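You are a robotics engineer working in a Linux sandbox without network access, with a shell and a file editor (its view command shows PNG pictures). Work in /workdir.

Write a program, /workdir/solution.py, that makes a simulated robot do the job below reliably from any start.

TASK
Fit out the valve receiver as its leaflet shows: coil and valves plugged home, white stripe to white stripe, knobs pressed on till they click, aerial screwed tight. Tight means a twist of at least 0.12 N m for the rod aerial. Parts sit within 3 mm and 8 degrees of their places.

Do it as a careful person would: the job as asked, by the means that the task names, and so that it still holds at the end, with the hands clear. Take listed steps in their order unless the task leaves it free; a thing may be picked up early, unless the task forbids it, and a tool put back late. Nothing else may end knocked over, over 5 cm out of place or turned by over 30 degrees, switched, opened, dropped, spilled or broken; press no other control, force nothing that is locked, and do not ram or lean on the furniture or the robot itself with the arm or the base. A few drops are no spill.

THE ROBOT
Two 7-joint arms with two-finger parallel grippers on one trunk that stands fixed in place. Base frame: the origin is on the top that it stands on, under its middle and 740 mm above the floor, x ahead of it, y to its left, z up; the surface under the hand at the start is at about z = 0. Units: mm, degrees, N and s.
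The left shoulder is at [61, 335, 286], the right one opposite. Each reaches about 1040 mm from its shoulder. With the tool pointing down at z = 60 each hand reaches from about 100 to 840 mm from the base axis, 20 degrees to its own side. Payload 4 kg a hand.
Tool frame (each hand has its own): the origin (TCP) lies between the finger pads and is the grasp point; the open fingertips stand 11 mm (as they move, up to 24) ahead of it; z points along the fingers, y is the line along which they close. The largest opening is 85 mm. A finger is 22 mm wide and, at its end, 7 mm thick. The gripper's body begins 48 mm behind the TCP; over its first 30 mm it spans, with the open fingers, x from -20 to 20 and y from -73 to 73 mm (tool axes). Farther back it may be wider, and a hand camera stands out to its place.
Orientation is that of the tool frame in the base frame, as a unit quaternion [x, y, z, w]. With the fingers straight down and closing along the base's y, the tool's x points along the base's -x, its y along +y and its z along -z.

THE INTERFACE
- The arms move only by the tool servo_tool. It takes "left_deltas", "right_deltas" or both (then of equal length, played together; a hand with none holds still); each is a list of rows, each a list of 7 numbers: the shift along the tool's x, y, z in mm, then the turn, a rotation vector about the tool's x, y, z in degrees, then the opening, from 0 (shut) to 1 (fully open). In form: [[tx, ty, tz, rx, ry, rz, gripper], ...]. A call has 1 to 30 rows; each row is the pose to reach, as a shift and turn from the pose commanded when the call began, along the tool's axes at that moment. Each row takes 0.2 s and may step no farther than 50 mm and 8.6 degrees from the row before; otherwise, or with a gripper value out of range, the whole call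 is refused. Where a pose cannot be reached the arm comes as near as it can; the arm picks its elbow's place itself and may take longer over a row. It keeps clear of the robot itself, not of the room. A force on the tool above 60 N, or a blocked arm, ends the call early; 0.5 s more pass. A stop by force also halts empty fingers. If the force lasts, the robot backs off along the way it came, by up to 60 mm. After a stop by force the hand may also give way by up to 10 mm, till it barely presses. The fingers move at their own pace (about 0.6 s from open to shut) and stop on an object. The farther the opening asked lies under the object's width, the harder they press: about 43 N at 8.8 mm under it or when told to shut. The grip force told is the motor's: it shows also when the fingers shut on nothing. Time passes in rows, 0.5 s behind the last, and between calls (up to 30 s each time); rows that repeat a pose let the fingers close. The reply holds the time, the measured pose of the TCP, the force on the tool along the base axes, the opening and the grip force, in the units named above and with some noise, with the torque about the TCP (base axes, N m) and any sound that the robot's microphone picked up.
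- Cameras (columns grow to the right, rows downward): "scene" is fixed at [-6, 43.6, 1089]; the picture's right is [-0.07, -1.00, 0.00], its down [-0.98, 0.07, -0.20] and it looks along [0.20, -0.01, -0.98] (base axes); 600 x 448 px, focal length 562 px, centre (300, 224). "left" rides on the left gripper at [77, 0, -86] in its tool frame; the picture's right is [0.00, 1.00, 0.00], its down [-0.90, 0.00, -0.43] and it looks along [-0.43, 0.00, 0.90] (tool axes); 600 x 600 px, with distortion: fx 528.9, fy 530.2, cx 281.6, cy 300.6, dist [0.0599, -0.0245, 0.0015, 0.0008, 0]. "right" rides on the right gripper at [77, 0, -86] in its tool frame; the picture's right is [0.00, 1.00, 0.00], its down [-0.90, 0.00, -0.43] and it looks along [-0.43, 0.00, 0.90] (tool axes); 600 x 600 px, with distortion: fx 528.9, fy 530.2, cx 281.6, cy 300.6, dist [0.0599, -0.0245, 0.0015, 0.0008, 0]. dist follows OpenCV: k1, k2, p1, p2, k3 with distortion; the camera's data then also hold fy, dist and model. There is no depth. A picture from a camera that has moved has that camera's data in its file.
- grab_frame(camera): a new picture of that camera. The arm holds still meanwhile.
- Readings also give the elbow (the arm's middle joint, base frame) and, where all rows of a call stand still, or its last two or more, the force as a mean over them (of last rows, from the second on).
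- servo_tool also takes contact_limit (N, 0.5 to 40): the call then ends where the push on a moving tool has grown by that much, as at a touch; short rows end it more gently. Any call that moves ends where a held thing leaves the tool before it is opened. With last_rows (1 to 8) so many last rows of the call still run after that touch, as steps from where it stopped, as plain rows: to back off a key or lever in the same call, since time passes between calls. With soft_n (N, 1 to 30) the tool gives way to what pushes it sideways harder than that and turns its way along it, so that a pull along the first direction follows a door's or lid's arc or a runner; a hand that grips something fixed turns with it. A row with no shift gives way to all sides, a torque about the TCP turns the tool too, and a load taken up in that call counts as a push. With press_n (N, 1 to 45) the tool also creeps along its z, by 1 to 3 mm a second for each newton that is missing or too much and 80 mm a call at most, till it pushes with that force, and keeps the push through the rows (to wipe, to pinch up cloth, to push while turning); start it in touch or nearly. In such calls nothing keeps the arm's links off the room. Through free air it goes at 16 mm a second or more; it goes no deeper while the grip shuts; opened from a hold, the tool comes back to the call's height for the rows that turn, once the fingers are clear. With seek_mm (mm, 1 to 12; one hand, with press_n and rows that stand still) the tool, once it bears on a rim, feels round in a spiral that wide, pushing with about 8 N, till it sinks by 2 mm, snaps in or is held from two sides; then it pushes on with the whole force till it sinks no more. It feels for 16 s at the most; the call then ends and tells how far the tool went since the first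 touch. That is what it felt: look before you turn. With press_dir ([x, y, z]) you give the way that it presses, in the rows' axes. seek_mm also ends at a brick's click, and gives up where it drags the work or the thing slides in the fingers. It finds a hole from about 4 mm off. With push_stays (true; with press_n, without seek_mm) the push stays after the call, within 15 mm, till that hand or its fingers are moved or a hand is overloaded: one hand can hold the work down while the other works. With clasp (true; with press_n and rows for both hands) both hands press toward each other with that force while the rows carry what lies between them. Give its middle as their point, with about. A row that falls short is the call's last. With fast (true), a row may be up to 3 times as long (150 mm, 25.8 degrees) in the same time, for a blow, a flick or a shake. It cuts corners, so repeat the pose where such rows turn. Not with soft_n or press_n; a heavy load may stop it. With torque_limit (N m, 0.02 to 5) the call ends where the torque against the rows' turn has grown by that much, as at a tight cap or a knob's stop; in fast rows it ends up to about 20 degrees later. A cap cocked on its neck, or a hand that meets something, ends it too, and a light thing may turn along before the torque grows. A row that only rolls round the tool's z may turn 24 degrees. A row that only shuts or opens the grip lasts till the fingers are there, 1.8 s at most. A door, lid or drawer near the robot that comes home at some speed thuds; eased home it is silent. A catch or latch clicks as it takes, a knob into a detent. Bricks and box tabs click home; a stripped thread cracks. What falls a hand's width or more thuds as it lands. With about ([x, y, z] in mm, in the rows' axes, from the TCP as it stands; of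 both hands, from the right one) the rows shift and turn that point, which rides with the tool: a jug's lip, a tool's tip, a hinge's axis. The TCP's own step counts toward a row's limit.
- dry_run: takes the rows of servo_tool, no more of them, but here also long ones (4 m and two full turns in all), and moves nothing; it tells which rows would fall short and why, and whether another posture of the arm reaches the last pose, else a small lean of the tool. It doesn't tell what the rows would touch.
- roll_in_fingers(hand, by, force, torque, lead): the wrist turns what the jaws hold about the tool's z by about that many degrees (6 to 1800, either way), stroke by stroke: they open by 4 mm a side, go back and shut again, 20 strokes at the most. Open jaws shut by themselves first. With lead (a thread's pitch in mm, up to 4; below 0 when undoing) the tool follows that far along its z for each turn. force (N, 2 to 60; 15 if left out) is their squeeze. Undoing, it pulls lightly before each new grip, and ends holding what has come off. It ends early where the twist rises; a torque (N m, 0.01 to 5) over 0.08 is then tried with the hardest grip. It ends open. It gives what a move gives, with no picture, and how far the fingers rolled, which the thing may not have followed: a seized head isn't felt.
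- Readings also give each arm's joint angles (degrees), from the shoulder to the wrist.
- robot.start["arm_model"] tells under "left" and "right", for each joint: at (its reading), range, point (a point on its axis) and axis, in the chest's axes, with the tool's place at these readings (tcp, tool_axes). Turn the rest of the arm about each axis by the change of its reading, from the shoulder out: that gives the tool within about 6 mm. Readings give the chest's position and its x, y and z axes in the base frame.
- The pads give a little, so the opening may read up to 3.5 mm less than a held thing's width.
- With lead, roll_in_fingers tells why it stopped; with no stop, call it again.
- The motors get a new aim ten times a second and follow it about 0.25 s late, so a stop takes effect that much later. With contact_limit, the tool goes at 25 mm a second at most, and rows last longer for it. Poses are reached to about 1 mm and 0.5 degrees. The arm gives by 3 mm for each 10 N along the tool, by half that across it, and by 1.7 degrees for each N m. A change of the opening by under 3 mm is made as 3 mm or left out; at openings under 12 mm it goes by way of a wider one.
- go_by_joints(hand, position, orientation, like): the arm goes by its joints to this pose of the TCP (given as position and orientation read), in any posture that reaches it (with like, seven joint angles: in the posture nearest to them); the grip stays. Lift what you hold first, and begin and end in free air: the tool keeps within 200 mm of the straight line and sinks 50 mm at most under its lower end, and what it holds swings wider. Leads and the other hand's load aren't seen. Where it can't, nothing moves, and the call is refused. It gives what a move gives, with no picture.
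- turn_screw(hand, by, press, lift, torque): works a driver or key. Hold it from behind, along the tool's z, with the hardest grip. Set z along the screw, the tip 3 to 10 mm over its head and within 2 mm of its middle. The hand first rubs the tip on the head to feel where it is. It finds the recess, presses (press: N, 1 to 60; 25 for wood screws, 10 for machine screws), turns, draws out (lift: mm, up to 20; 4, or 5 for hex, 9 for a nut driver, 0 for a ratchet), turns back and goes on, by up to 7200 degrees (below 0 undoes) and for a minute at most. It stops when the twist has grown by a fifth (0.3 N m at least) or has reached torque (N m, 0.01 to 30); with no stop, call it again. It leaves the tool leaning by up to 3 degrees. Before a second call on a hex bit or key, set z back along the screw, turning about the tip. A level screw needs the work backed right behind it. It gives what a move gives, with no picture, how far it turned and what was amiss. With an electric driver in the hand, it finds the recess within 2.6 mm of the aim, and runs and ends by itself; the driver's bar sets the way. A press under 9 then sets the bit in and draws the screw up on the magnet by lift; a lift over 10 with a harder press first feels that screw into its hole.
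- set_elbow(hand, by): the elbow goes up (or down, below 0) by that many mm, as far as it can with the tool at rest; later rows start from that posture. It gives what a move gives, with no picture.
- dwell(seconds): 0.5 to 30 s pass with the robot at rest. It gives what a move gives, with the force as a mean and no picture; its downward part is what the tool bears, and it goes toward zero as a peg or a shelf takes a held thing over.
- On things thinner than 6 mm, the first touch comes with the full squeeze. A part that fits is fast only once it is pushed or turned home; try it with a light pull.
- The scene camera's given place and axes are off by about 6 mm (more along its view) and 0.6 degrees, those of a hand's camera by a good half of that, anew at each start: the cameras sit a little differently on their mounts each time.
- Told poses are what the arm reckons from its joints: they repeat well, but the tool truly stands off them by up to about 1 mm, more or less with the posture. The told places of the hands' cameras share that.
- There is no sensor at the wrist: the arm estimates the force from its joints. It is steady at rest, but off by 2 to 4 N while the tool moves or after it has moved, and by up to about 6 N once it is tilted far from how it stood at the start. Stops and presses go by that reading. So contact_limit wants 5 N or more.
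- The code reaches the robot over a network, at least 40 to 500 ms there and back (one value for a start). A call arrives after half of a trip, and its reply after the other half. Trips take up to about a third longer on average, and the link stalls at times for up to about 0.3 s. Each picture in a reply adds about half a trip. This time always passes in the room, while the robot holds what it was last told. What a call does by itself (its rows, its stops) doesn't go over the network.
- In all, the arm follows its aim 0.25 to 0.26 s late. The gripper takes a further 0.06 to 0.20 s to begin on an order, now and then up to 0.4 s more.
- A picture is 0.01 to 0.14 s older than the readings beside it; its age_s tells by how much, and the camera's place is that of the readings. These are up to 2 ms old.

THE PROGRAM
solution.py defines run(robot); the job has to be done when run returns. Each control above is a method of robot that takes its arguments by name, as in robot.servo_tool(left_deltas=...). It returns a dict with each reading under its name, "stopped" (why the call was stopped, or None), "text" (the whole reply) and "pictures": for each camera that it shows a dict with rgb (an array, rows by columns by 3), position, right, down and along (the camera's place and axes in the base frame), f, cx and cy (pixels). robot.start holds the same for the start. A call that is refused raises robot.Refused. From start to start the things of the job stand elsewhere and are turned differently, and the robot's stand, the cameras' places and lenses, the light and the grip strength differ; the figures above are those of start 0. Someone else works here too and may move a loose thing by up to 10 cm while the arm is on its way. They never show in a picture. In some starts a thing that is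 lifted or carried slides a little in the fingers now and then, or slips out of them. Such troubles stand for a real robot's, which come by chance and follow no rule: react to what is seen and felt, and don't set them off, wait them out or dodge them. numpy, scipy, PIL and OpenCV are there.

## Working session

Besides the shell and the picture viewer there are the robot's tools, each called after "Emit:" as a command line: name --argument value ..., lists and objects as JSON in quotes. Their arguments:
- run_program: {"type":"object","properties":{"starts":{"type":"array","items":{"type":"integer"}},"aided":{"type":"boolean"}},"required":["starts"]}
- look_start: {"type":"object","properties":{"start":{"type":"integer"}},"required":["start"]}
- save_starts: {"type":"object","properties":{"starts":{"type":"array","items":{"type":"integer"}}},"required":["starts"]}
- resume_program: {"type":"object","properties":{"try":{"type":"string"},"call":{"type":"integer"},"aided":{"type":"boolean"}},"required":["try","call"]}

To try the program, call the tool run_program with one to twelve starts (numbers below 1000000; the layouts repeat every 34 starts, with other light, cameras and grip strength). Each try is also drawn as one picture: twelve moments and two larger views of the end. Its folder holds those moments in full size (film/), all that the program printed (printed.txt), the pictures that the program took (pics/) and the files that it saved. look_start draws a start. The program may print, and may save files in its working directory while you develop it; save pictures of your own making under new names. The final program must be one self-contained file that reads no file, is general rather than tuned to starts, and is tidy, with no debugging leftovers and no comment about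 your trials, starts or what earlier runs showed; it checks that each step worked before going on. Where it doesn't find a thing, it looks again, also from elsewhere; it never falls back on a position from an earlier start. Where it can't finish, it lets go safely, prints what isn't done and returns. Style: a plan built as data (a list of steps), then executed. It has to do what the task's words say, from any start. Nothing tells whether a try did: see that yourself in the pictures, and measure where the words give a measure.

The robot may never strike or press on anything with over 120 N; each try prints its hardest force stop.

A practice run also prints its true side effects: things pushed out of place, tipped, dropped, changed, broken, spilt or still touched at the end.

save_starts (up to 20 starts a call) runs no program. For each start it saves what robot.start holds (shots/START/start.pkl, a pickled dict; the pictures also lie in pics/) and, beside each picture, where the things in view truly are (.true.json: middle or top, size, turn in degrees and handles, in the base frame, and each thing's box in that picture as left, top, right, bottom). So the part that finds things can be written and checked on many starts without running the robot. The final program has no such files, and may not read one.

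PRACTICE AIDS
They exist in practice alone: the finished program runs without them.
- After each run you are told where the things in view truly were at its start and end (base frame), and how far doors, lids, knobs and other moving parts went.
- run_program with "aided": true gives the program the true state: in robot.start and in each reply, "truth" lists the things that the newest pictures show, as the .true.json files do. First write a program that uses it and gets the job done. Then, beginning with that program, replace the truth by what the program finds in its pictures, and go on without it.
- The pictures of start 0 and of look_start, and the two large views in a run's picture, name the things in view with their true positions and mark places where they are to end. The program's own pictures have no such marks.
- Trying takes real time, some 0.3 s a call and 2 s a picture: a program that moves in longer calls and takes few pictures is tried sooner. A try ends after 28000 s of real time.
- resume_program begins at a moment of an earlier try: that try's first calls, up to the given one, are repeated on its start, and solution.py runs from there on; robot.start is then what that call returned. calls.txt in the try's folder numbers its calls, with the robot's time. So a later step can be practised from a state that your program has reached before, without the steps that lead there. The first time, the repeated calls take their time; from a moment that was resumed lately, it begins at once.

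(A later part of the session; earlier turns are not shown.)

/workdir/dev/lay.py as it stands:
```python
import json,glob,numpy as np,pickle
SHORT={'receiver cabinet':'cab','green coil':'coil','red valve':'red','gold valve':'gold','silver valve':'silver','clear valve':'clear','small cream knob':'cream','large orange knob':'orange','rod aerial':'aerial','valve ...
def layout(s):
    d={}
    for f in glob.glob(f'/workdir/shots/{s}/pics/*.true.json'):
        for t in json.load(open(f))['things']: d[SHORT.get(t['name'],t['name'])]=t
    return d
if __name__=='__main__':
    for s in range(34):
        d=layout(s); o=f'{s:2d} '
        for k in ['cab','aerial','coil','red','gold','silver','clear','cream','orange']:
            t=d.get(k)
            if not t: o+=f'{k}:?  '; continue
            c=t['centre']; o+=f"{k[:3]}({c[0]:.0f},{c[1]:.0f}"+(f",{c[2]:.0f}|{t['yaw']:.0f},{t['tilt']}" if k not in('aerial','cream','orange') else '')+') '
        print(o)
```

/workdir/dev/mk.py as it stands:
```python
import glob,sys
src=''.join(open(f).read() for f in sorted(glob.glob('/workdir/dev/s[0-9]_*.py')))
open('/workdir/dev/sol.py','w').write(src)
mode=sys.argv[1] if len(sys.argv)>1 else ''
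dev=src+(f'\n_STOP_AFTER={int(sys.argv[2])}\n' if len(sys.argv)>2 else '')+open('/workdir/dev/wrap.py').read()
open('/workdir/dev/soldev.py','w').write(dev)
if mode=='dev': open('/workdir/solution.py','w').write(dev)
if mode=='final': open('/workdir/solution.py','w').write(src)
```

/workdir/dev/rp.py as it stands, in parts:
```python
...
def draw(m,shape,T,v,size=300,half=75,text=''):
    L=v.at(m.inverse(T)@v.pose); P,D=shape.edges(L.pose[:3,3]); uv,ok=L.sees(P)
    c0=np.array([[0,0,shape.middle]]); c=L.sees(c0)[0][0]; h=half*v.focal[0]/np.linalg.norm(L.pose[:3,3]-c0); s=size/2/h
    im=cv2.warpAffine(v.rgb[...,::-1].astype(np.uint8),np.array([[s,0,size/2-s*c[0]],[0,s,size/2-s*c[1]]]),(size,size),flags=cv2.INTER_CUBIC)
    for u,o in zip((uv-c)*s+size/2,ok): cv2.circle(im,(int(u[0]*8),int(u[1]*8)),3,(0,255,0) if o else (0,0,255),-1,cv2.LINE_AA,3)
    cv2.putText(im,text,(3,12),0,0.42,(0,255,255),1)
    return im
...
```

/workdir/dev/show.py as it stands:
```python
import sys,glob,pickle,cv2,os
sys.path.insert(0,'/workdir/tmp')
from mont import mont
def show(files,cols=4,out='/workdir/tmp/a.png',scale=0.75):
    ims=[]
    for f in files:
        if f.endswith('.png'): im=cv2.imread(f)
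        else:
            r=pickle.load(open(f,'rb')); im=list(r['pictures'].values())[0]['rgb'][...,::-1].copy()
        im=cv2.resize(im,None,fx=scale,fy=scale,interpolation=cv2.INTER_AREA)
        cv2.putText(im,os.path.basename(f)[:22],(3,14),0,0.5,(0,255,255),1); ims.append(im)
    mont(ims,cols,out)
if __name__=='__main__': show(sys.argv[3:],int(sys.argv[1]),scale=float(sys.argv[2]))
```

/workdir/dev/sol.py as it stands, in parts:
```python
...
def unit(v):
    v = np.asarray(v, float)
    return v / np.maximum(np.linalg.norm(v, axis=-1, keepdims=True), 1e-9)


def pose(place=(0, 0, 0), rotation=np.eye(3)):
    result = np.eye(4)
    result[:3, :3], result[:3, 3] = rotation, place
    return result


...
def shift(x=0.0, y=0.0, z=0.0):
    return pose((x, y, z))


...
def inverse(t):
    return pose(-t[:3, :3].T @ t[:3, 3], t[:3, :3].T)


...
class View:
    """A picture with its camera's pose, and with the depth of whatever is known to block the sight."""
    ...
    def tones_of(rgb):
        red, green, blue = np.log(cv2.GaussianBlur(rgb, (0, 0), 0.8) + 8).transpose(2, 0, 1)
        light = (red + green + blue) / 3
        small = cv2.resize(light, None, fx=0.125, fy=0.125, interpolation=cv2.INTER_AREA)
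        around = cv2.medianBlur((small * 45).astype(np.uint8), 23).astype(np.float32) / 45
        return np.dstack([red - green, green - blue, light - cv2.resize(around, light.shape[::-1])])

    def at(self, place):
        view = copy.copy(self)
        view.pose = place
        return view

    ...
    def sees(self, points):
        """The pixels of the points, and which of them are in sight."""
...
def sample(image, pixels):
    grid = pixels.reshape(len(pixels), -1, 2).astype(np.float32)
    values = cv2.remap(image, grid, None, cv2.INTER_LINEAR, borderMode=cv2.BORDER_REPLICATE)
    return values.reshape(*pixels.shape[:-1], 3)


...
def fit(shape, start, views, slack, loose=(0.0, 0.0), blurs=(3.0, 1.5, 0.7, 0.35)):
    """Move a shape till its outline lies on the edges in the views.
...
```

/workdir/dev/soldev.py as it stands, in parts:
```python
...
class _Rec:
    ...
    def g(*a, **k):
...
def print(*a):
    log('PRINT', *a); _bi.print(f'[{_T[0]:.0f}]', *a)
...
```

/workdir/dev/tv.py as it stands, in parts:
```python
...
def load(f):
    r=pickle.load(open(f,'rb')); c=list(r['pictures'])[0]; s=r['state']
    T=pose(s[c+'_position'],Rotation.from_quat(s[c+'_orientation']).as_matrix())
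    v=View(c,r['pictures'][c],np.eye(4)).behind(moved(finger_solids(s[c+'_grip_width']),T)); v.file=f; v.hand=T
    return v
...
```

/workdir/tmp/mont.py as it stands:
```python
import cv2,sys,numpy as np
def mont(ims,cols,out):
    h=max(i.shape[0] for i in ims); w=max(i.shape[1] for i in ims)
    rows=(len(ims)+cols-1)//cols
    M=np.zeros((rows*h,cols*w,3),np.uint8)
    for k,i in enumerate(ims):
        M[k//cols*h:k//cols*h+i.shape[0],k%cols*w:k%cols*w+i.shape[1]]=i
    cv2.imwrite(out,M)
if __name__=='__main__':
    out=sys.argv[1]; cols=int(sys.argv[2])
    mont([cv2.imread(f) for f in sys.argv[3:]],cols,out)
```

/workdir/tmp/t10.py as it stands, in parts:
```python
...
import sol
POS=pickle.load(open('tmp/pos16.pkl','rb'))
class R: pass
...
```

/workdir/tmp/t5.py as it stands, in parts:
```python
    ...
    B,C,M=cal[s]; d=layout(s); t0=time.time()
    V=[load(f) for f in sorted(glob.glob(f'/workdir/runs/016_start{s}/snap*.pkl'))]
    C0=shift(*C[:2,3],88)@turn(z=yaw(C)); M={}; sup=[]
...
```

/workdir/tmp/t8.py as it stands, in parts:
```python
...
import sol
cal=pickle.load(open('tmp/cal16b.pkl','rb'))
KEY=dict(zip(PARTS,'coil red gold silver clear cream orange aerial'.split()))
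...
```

```bash
cd /workdir && python - <<'E'
import pickle,numpy as np
r=pickle.load(open('/workdir/runs/018_start4/rec.pkl','rb'))
for i in (339,340,341):
    n,k,q=r['calls'][i-1]; print(i,k if i==339 else '', [l for l in q['text'].split('\n') if not l.startswith(('left_','right_','chest'))], q['stopped'])
for i,(n,k,q) in enumerate(r['calls']):
    if i>325 and isinstance(q,dict) and n=='grab_frame':
        print(i+1,[(t['name'][:9],t['centre'],t['tilt'],t.get('foot_top_z')) for t in q.get('truth',[]) if any(w in t['name'] for w in('cream','silver','clear'))])
E
grep -h orange runs/009_start4/pics/*.true.json | head -0; ls runs/009_start4/pics | tail -5; python - <<'E'
import pickle,glob
for f in sorted(glob.glob('/workdir/runs/009_start4/snap*.pkl'))[-4:]:
    r=pickle.load(open(f,'rb')); print(f[-25:],[(t['name'],t['centre'],t['foot_top_z']) for t in r.get('truth',[]) if 'orange' in t['name'] or 'silver' in t['name']])
E
```

```text
339 {'left_deltas': [[0.12387734855070676, 0.009883884059837556, 1.8441443617204556, 0.017486085084722054, 0.052153823979037575, 0.007467369163358652, 0.0], [0.2477546971014135, 0.01976776811967511, 3.688288723440911, 0.03497217016944411, 0.10430764795807515, 0.014934738326717304, 0.0], [0.37163204565212027, 0.029651652179512666, 5.532433085161366, 0.052458255254166156, 0.1564614719371127, 0.022402107490075953, 0.0], [0.495509394202827, 0.03953553623935022, 7.376577446881822, 0.06994434033888822, 0.2086152959161503, 0.029869476653434607, 0.0], [0.6193867427535338, 0.04941942029918778, 9.220721808602278, 0.08743042542361026, 0.26076911989518786, 0.03733684581679326, 0.0], [0.6193867427535338, 0.04941942029918778, 9.220721808602278, 0.08743042542361026, 0.26076911989518786, 0.03733684581679326, 0.0]], 'contact_limit': 6.0} ['t: 873.2',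 "left joints allow a turn about the tool's z of: [280.0, -200.0]"] None
340  ['t: 883.7', "left joints allow a turn about the tool's z of: [280.0, -200.0]", 'the left tool went since the first touch: [0.2, 0.0, -12.3]', 'stopped in row 6 (left hand): it sank and bears again, or is held from two sides; the commanded pose is now the measured one'] stopped in row 6 (left hand): it sank and bears again, or is held from two sides; the commanded pose is now the measured one
341  ['t: 885.5', "left joints allow a turn about the tool's z of: [280.0, -200.0]"] None
333 [('silver va', [362.0, -129.0, 135.0], 5, [80.0, 190.0]), ('clear val', [358.0, -197.0, 139.0], 4, [80.0, 197.0]), ('small cre', [297.0, 34.0, 202.0], 2, [191.0, 212.0])]
335 [('silver va', [362.0, -129.0, 135.0], 5, [80.0, 190.0]), ('clear val', [358.0, -197.0, 139.0], 4, [80.0, 197.0]), ('small cre', [299.0, 34.0, 119.0], 3, [108.0, 130.0])]
347 [('silver va', [362.0, -129.0, 135.0], 5, [80.0, 190.0]), ('clear val', [357.0, -196.0, 139.0], 3, [80.0, 197.0]), ('small cre', [299.0, 33.0, 87.0], 0, [77.0, 97.0])]
144_right.png
148_left.json
148_left.png
151_left.json
151_left.png
rt4/snap06_right_knob.pkl [('silver valve', [358.0, -132.0, 132.0], [78.0, 185.0]), ('large orange knob', [290.0, -96.0, 86.0], [76.0, 96.0])]
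rt4/snap07_right_knob.pkl [('silver valve', [358.0, -132.0, 132.0], [78.0, 185.0]), ('large orange knob', [290.0, -96.0, 86.0], [76.0, 96.0])]
tart4/snap08_left_aer.pkl [('silver valve', [358.0, -132.0, 132.0], [78.0, 185.0]), ('large orange knob', [290.0, -96.0, 86.0], [76.0, 96.0])]
art4/snap09_left_stud.pkl [('silver valve', [358.0, -132.0, 132.0], [78.0, 185.0]), ('large orange knob', [290.0, -96.0, 86.0], [76.0, 96.0])]grep: runs/009_start4/pics/*.true.json: No such file or directory
```

```bash
cd /workdir && cat > tmp/t12.py <<'E'
import sys; sys.path.insert(0,'dev')
from rp import *
import sol as m
D=pickle.load(open('tmp/fits18.pkl','rb'))
def V(d):
    v=m.View.__new__(m.View); v.__dict__.update(d); v.rgb=v.rgb.astype(np.float32); v.blocked=v.blocked.astype(np.float32); v.tones=v.tones_of(v.rgb); return v
P={p.name:p for p in m.PARTS}
def get(n): 
    d=[d for d in D if d[0]==n][-1]; return P[d[2]],d[4],[V(v) for v in d[6]]
if __name__=='__main__':
    ims=[]
    for a in sys.argv[1:]:
        n,k=map(int,a.split('.')); p,T,vs=get(n); ims.append(draw(m,p,T,vs[k],450,max(30,p.length*.68),a))
    mont(ims,4,'tmp/a.png')
E
python tmp/t12.py 88.1 102.0 115.1 129.0 216.1 227.0 240.1 255.0 270.1 283.0 297.1 311.0 326.0 326.1 333.0 347.0
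```

```text
(no output)
```

View /workdir/tmp/a.png

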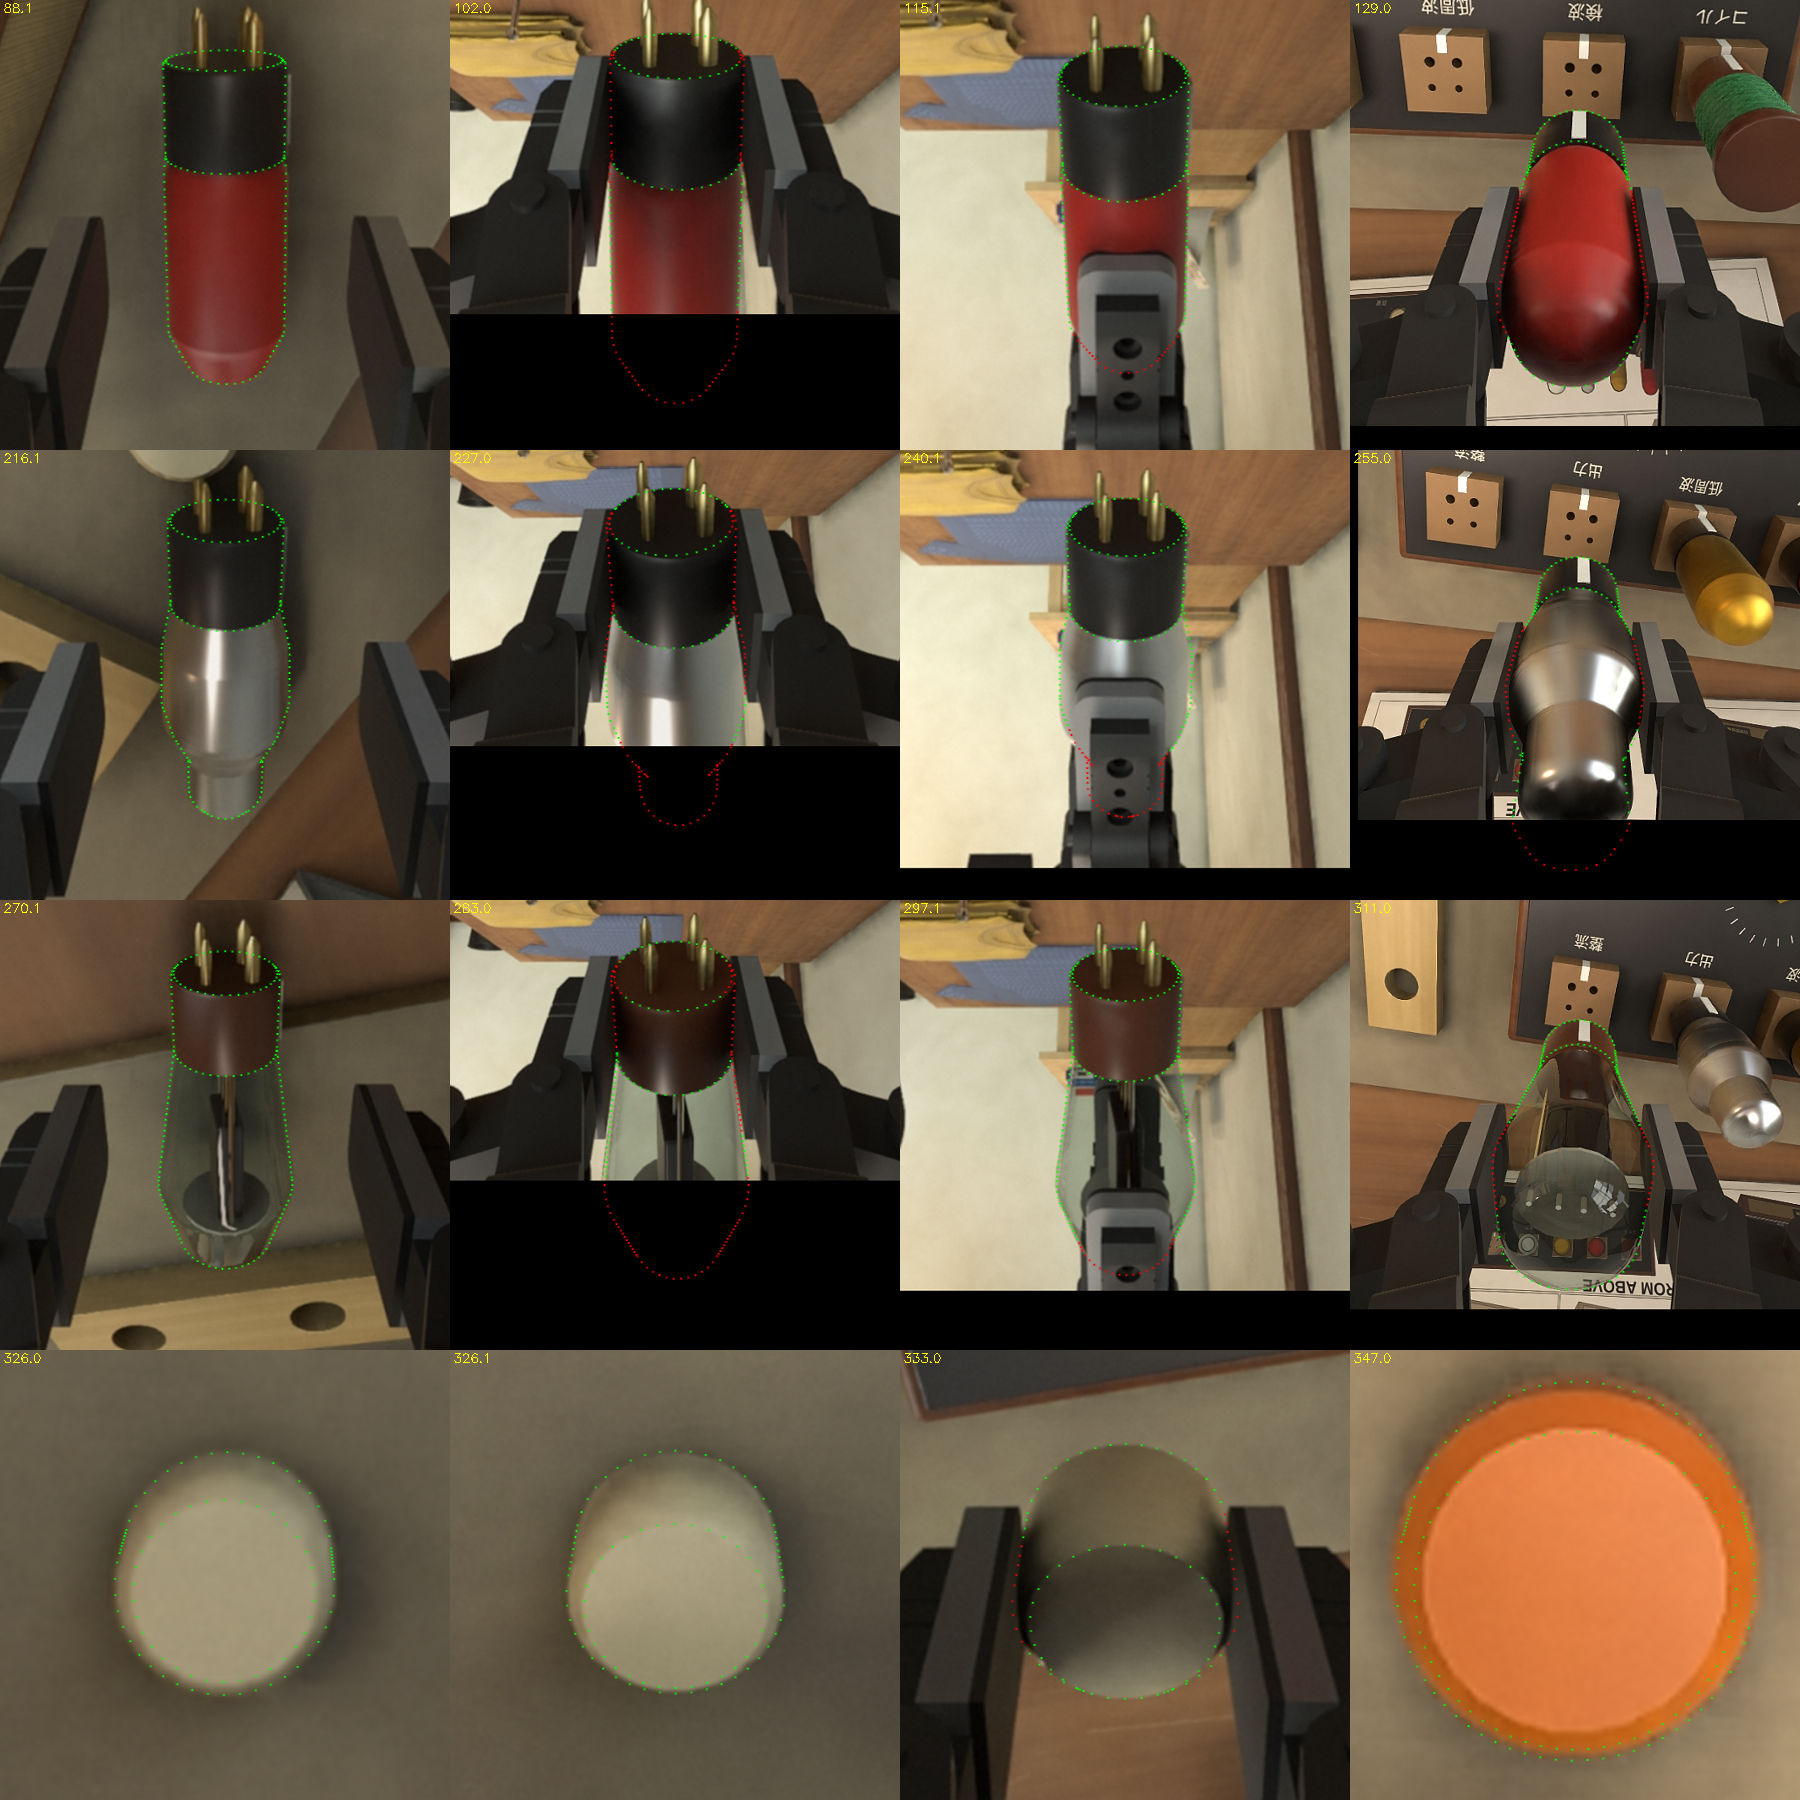

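```bash
cd /workdir && cat > tmp/t13.py <<'E'
import sys; sys.path.insert(0,'dev'); sys.path.insert(0,'tmp')
from t12 import *
import tv,dataclasses
from lay import layout
np.set_printoptions(suppress=True,precision=2,linewidth=170)
print([layout(4)[k]['size'] for k in('coil','red','silver','clear','aerial')])
cal=pickle.load(open('tmp/cal16b.pkl','rb')); POS=pickle.load(open('tmp/pos16.pkl','rb'))
def sets(part):
    out=[]
    for s in (0,1,4,5,7,9,11):
        V=[tv.load(f) for f in sorted(glob.glob(f'/workdir/runs/016_start{s}/snap*.pkl'))]; V=[v.at(v.pose@cal[s][2][v.camera]) for v in V]
        T=POS[s][3][part.name]; V=[v for v in V if v.sees(T[None,:3,3])[1][0]]
        for v in V: v.tones=None
        out.append((T,V))
    return out
for part,R,extra in((m.ORANGE_KNOB,23,[347]),(m.CREAM_KNOB,14,[326])):
    S=sets(part)+[get(n)[1:] for n in extra]
    for h in (4,10,14,17):
        o=[]
        for r in R*np.array([.8,.84,.88,.92]):
            p=dataclasses.replace(part,profile=((0,0,0),(0,R,0),(h,R,0),(20,r,1),(20,0,0)))
            F=[m.fit(p,m.shift(*T[:2,3],9),V,(2,2,1,.3,.3,0),blurs=(1.5,.8,.4)) for T,V in S]
            o.append(f'{r:.1f}: {np.mean([f.support for f in F[:-1]]):.2f} {F[-1].support:.2f} z{np.mean([f.pose[2,3] for f in F]):.1f}')
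        print(part.name,h,o)
# coil: colour along the axis
p,T,vs=get(54)
z=np.arange(0,74,.25)
for v in vs[::2]:
    L=v.at(m.inverse(T)@v.pose); d=m.unit(L.pose[:3,3]*(1,1,0))
    P=d*15.6+z[:,None]*m.UP; t=m.sample(v.tones,L.sees(P)[0][None])[0][:,0]; g=z[t<-.05]; print('green',g.min(),g.max())
for n in (34,39):
    p,T,vs=get(n); v=vs[0]; L=v.at(m.inverse(T)@v.pose); d=m.unit(L.pose[:3,3]*(1,1,0))
    P=d*15.6+z[:,None]*m.UP; t=m.sample(v.tones,L.sees(P)[0][None])[0][:,0]; g=z[t<-.05]; print('green',g.min(),g.max())
E
python tmp/t13.py; python tmp/t12.py 54.0 54.2 34.0 28.0; python dev/show.py 4 0.75 runs/004_start4/snap09*.pkl runs/004_start4/snap11*.pkl runs/004_start4/snap12*.pkl runs/004_start4/snap13*.pkl; cp tmp/a.png tmp/b.png; python tmp/t12.py 54.0 54.2 34.0 28.0; python tmp/mont.py tmp/a.png 1 tmp/a.png tmp/b.png
```

```text
[[36.0, 36.0, 85.0], [30.0, 30.0, 96.0], [36.0, 36.0, 106.0], [42.0, 42.0, 114.0], [24.0, 24.0, 125.0]]
orange knob 4 ['18.4: 0.48 0.45 z10.0', '19.3: 0.48 0.52 z9.5', '20.2: 0.46 0.45 z9.6', '21.2: 0.46 0.39 z9.4']
orange knob 10 ['18.4: 0.50 0.50 z10.5', '19.3: 0.50 0.50 z10.1', '20.2: 0.50 0.61 z9.5', '21.2: 0.48 0.47 z9.0']
orange knob 14 ['18.4: 0.56 0.59 z10.1', '19.3: 0.56 0.64 z9.7', '20.2: 0.49 0.51 z9.6', '21.2: 0.49 0.50 z9.2']
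orange knob 17 ['18.4: 0.55 0.57 z9.5', '19.3: 0.56 0.67 z9.2', '20.2: 0.46 0.46 z9.0', '21.2: 0.47 0.37 z8.8']
cream knob 4 ['11.2: 0.48 0.44 z9.9', '11.8: 0.59 0.54 z9.9', '12.3: 0.65 0.52 z9.7', '12.9: 0.63 0.44 z9.4']
cream knob 10 ['11.2: 0.51 0.53 z10.0', '11.8: 0.61 0.59 z9.8', '12.3: 0.67 0.56 z9.6', '12.9: 0.64 0.47 z9.4']
cream knob 14 ['11.2: 0.53 0.52 z9.9', '11.8: 0.63 0.60 z9.8', '12.3: 0.68 0.60 z9.6', '12.9: 0.64 0.50 z9.3']
cream knob 17 ['11.2: 0.54 0.48 z9.3', '11.8: 0.62 0.59 z9.4', '12.3: 0.66 0.61 z9.4', '12.9: 0.63 0.51 z9.2']
green 28.0 61.5
green 28.0 61.75
green 28.5 61.5
green 28.0 61.25
```

View /workdir/tmp/a.png

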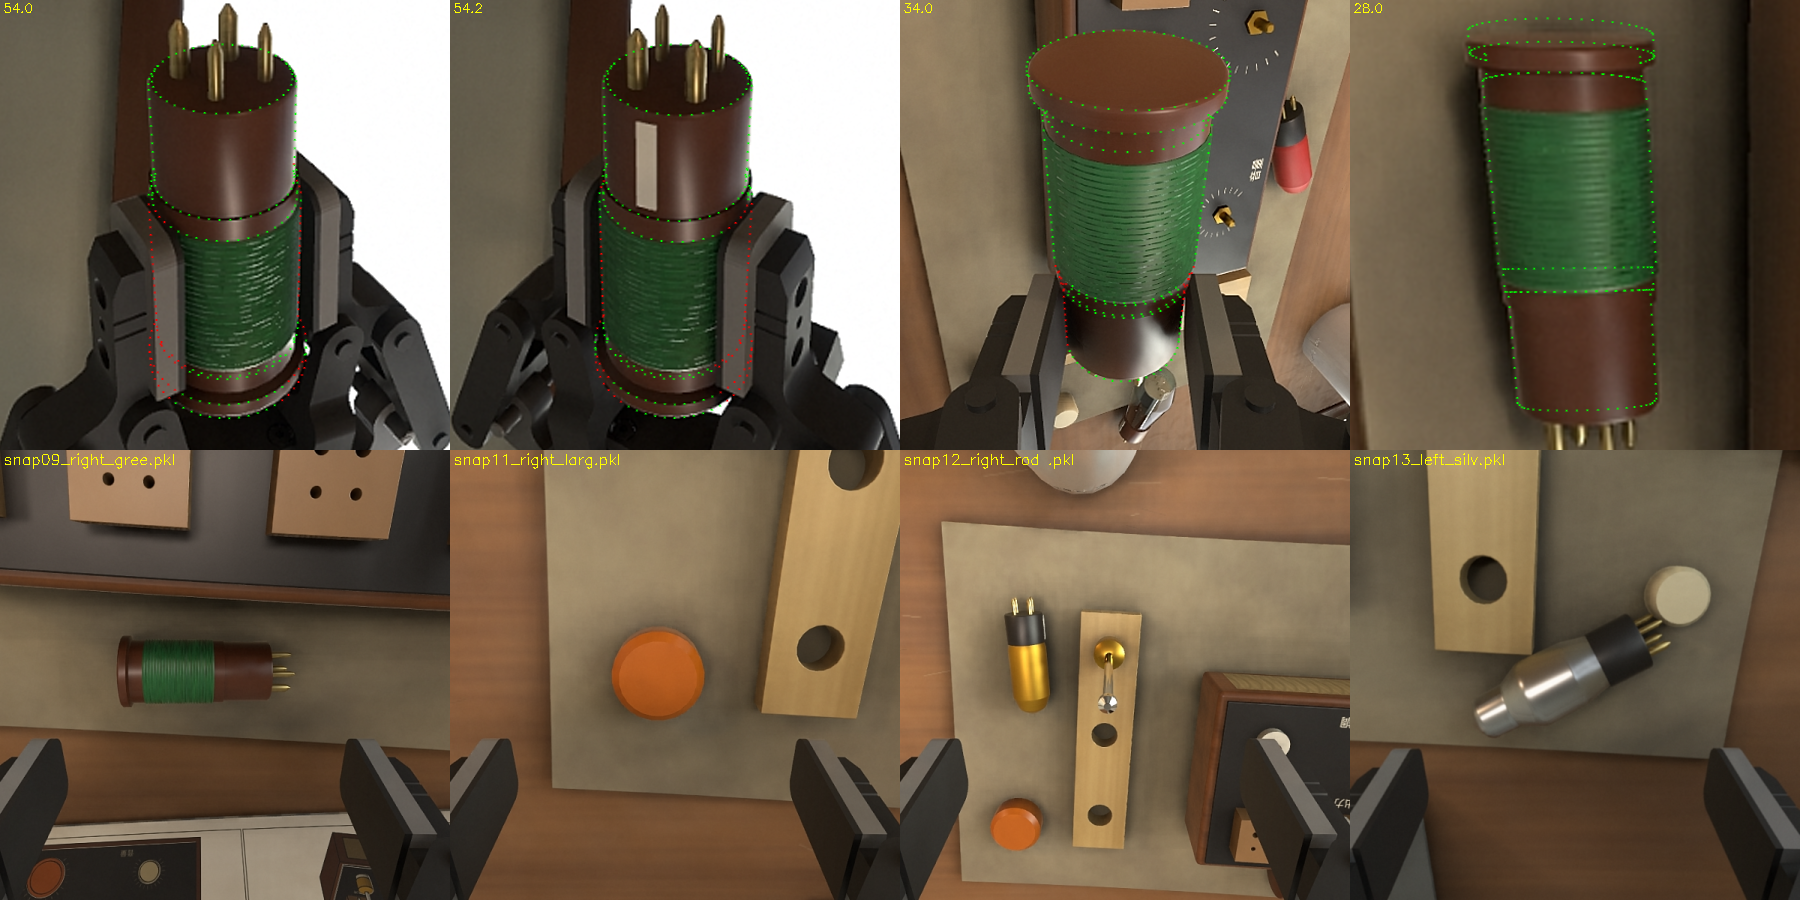

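```bash
cd /workdir && wc -l dev/s*.py dev/wrap.py dev/mk.py && cat dev/s1_core.py dev/s2_shapes.py
```

```text
    88 dev/s1_core.py
   171 dev/s2_shapes.py
   213 dev/s3_things.py
   224 dev/s4_vision.py
   116 dev/s5_scene.py
   190 dev/s6_hand.py
   151 dev/s7_grasp.py
   402 dev/s8_job.py
    13 dev/show.py
  1555 dev/sol.py
  1631 dev/soldev.py
    76 dev/wrap.py
     8 dev/mk.py
  4838 total
import contextlib
import copy
import dataclasses
import functools
import itertools
import math
from dataclasses import dataclass

import cv2
import numpy as np
from scipy.spatial.transform import Rotation


# ---------------------------------------------------------------------------------------------
# Poses (4 x 4 matrices, mm and degrees)
# ---------------------------------------------------------------------------------------------

UP = np.array([0.0, 0.0, 1.0])


def unit(v):
    v = np.asarray(v, float)
    return v / np.maximum(np.linalg.norm(v, axis=-1, keepdims=True), 1e-9)


def pose(place=(0, 0, 0), rotation=np.eye(3)):
    result = np.eye(4)
    result[:3, :3], result[:3, 3] = rotation, place
    return result


def frame(place, z, x):
    """The pose at a place with the given z axis, its x axis as near to x as can be."""
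    z = unit(z)
    x = unit(np.asarray(x, float) - z * np.dot(x, z))
    return pose(place, np.column_stack([x, np.cross(z, x), z]))


def shift(x=0.0, y=0.0, z=0.0):
    return pose((x, y, z))


def turn(x=0.0, y=0.0, z=0.0):
    return pose(rotation=cv2.Rodrigues(np.radians([float(x), float(y), float(z)]))[0])


def nudge(six):
    return shift(*six[:3]) @ turn(*six[3:6])


def inverse(t):
    return pose(-t[:3, :3].T @ t[:3, 3], t[:3, :3].T)


def apply(t, points):
    return np.asarray(points, float) @ t[:3, :3].T + t[:3, 3]


def rotation_vector(t):
    return np.degrees(cv2.Rodrigues(np.ascontiguousarray(t[:3, :3]))[0].ravel())


def apart(a, b):
    """Distance and angle between two poses."""
    step = inverse(a) @ b
    return np.linalg.norm(step[:3, 3]), np.linalg.norm(rotation_vector(step))


def angle_between(a, b):
    return math.degrees(math.acos(np.clip(np.dot(unit(a), unit(b)), -1, 1)))


def heading(degrees):
    return np.array([math.cos(math.radians(degrees)), math.sin(math.radians(degrees)), 0.0])


def wrap(degrees):
    return (degrees + 180.0) % 360.0 - 180.0


def pointing_down(place, yaw=0.0):
    return frame(place, -UP, heading(yaw))


def between(a, b, share):
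    """The pose at a share of the straight way from a to b."""
    step = inverse(a) @ b
    return a @ nudge(share * np.r_[step[:3, 3], rotation_vector(step)])


# ---------------------------------------------------------------------------------------------
# Solids: what may be touched, and what hides other things from a camera
# ---------------------------------------------------------------------------------------------

SIGNS = np.array(list(itertools.product((-1.0, 1.0), repeat=3)))


class Solid:
    """A box with rounded edges; a rod is such a box with no thickness of its own."""

    def __init__(self, place, half, radius=0.0):
        self.pose, self.half, self.radius = place, np.asarray(half, float), radius

    def moved(self, t):
        return Solid(t @ self.pose, self.half, self.radius)

    def distance(self, points):
        beyond = np.abs((points - self.pose[:3, 3]) @ self.pose[:3, :3]) - self.half
        return np.linalg.norm(np.maximum(beyond, 0), axis=-1) + np.minimum(beyond.max(-1), 0) - self.radius

    def grid(self, gap):
        """Points on the faces of the box, before its edges are rounded."""
        steps = [np.linspace(-h, h, math.ceil(2 * h / gap) + 1) for h in self.half]
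        points = np.array(list(itertools.product(*steps)))
        return apply(self.pose, points[(np.abs(points) >= self.half - 1e-6).any(1)])


def box(low, high, radius=0.0):
    low, high = np.asarray(low, float), np.asarray(high, float)
    return Solid(pose((low + high) / 2), np.maximum(np.abs(high - low) / 2 - radius, 0), radius)


def rod(a, b, radius, wide=0.0):
    """A rod from a to b; with wide, a slab that reaches so much farther along x."""
    a, b = np.asarray(a, float), np.asarray(b, float)
    across = (1, 0, 0) if abs(unit(b - a)[0]) < 0.9 else (0, 1, 0)
    return Solid(frame((a + b) / 2, b - a, across), (wide, 0, np.linalg.norm(b - a) / 2), radius)


def moved(solids, t):
    return [solid.moved(t) for solid in solids]


def balls(solids):
    """Rows of x, y, z and radius that stand in for the solids when these move."""
    grids = [solid.grid(max(solid.radius, 7.0)) for solid in solids]
    return np.vstack([np.c_[grid, np.full(len(grid), solid.radius)] for grid, solid in zip(grids, solids)])


def placed(rows, poses):
    """The balls at one pose, or at each of a stack of poses."""
    poses = np.asarray(poses)
    points = rows[:, :3] @ np.swapaxes(poses[..., :3, :3], -1, -2) + poses[..., None, :3, 3]
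    return np.concatenate([points, np.broadcast_to(rows[:, 3:], (*points.shape[:-1], 1))], -1)


def clearance(rows, solids, enough=60.0):
    """The least gap between a set of balls (or each of a stack of sets) and the solids."""
    points = rows[..., :3].reshape(-1, 3)
    low, high = points.min(0), points.max(0)
    reach = np.linalg.norm(high - low) / 2 + rows[..., 3].max() + enough
    gap = np.full(rows.shape[:-2], enough)
    for solid in solids:
        if solid.distance((low + high) / 2) < reach:
            gap = np.minimum(gap, (solid.distance(rows[..., :3]) - rows[..., 3]).min(-1))
    return gap


# ---------------------------------------------------------------------------------------------
# The robot's shape and kinematics
# ---------------------------------------------------------------------------------------------

FULL_OPENING = 85.0
WRIST = 310.0
CAMERA = frame((77, 0, -86), (-0.43, 0, 0.903), (0, 1, 0))
MAST = [rod((0, 0, 0), (0, 0, 30), 50), box((-115, -28, 78), (75, 28, 104), 4), rod((0, 0, 100), (-260, 0, 1000), 17)]


def fingertip(opening):
    """How far the fingertips stand ahead of the TCP."""
    return math.sqrt(57.0 ** 2 - (opening / 2 - 6.3) ** 2) - 33.0


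def finger_solids(opening):
    tip, gap, solids = fingertip(opening), opening / 2, []
    for side in (-1, 1):
        knee = (0, side * (gap + 25), tip - 53)
        solids += [box((-11, side * gap, tip - 38), (11, side * (gap + 7.5), tip), 1),
                   box((-8, side * (gap + 7), tip - 38), (8, side * (gap + 13), tip - 7), 3),
                   rod((0, side * (gap + 7), tip - 38), knee, 7, wide=6),
                   rod(knee, (0, side * (56 + gap / 5), -77), 8, wide=6)]
    return solids


PALM = [box((-20, -42, -90), (20, 42, -48), 16), rod((0, 0, -122), (0, 0, -150), 41),
        box((-21, -21, -26), (21, 21, 2), 12).moved(CAMERA), box((-55, -25, -124), (-20, 25, -84), 14),
        box((30, -48, -172), (82, 48, -136), 16)]


@functools.lru_cache(maxsize=None)
def hand_balls(opening):
    return balls(finger_solids(opening) + PALM)


class Arm:
    """Forward and inverse kinematics of one arm, from the model that the robot tells."""

    def __init__(self, model, chest):
        self.at, self.limits = np.array(model["at"]), np.array(model["range"])
        self.points, self.axes = np.array(model["point"]) + chest, unit(model["axis"])
        self.tool = frame(np.array(model["tcp"]) + chest, model["tool_axes"][2], model["tool_axes"][0])
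        self.shoulder = np.r_[self.points[0, :2], self.points[1, 2]]

    def forward(self, joints):
        """The tool's pose, and a point on each joint's axis with that axis."""
        rotation, offset, points, axes = np.eye(3), np.zeros(3), [], []
        for point, axis, angle in zip(self.points, self.axes, np.radians(joints - self.at)):
            points.append(rotation @ point + offset)
            axes.append(rotation @ axis)
            rotation = rotation @ cv2.Rodrigues(axis * angle)[0]
            offset = points[-1] - rotation @ point
        return pose(offset, rotation) @ self.tool, np.array(points), np.array(axes)

    def follow(self, goal, joints):
        """The joint angles for the goal that lie next to the given ones, the elbow's swivel kept."""
        joints, free = np.array(joints, float), [0, 1, 3, 4, 5, 6]
        for _ in range(30):
            tool, points, axes = self.forward(joints)
            error = np.r_[(goal - tool)[:3, 3] / 300, np.radians(rotation_vector(goal @ inverse(tool)))]
            if np.abs(error).max() < 2e-4:
                return joints
            jacobian = np.hstack([np.cross(axes, tool[:3, 3] - points) / 300, axes]).T[:, free]
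            step = jacobian.T @ np.linalg.solve(jacobian @ jacobian.T + 1e-4 * np.eye(6), error)
            joints[free] += np.degrees(step * min(1.0, 0.5 / np.abs(step).max()))
        return None

    def allows(self, joints, spare=2.0):
        return joints is not None and bool(((joints > self.limits[:, 0] + spare)
                                            & (joints < self.limits[:, 1] - spare)).all())

    def outward(self, place):
        """The heading from the shoulder to a place."""
        return math.degrees(math.atan2(place[1] - self.shoulder[1], place[0] - self.shoulder[0]))

    def reaches(self, goals):
        """Whether the wrist would be neither too near to the shoulder nor too far from it."""
        span = np.linalg.norm(goals[..., :3, 3] - WRIST * goals[..., :3, 2] - self.shoulder, axis=-1)
        return (span > 255) & (span < 710)

    def posture(self, goal, swivel=0.0):
        """Joint angles for the goal with the elbow up, or None."""
        if not self.reaches(goal):
            return None
        joints = np.array([self.outward(apply(goal, (0, 0, -WRIST))) * self.axes[0, 2], 15, swivel, 105, 0, 55, 0])
        joints[6] = rotation_vector(inverse(self.forward(joints)[0]) @ goal)[2] * np.sign(self.axes[6] @ self.tool[:3, 2])
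        joints = self.follow(goal, joints)
        if joints is None:
            return None
        if abs(wrap(joints[4])) > 110:
            joints[4:] = joints[4] + 180, -joints[5], joints[6] + 180
        return wrap(joints) if self.allows(wrap(joints)) else None

    def base(self):
        return [rod(self.shoulder * (1, 1, 0), self.shoulder, 50)]

    def links(self, joints):
        tool, points, _ = self.forward(joints)
        return [rod(self.shoulder, points[3], 50), rod(points[3], points[5], 46),
                rod(points[5], apply(tool, (0, 0, -150)), 40)]
```

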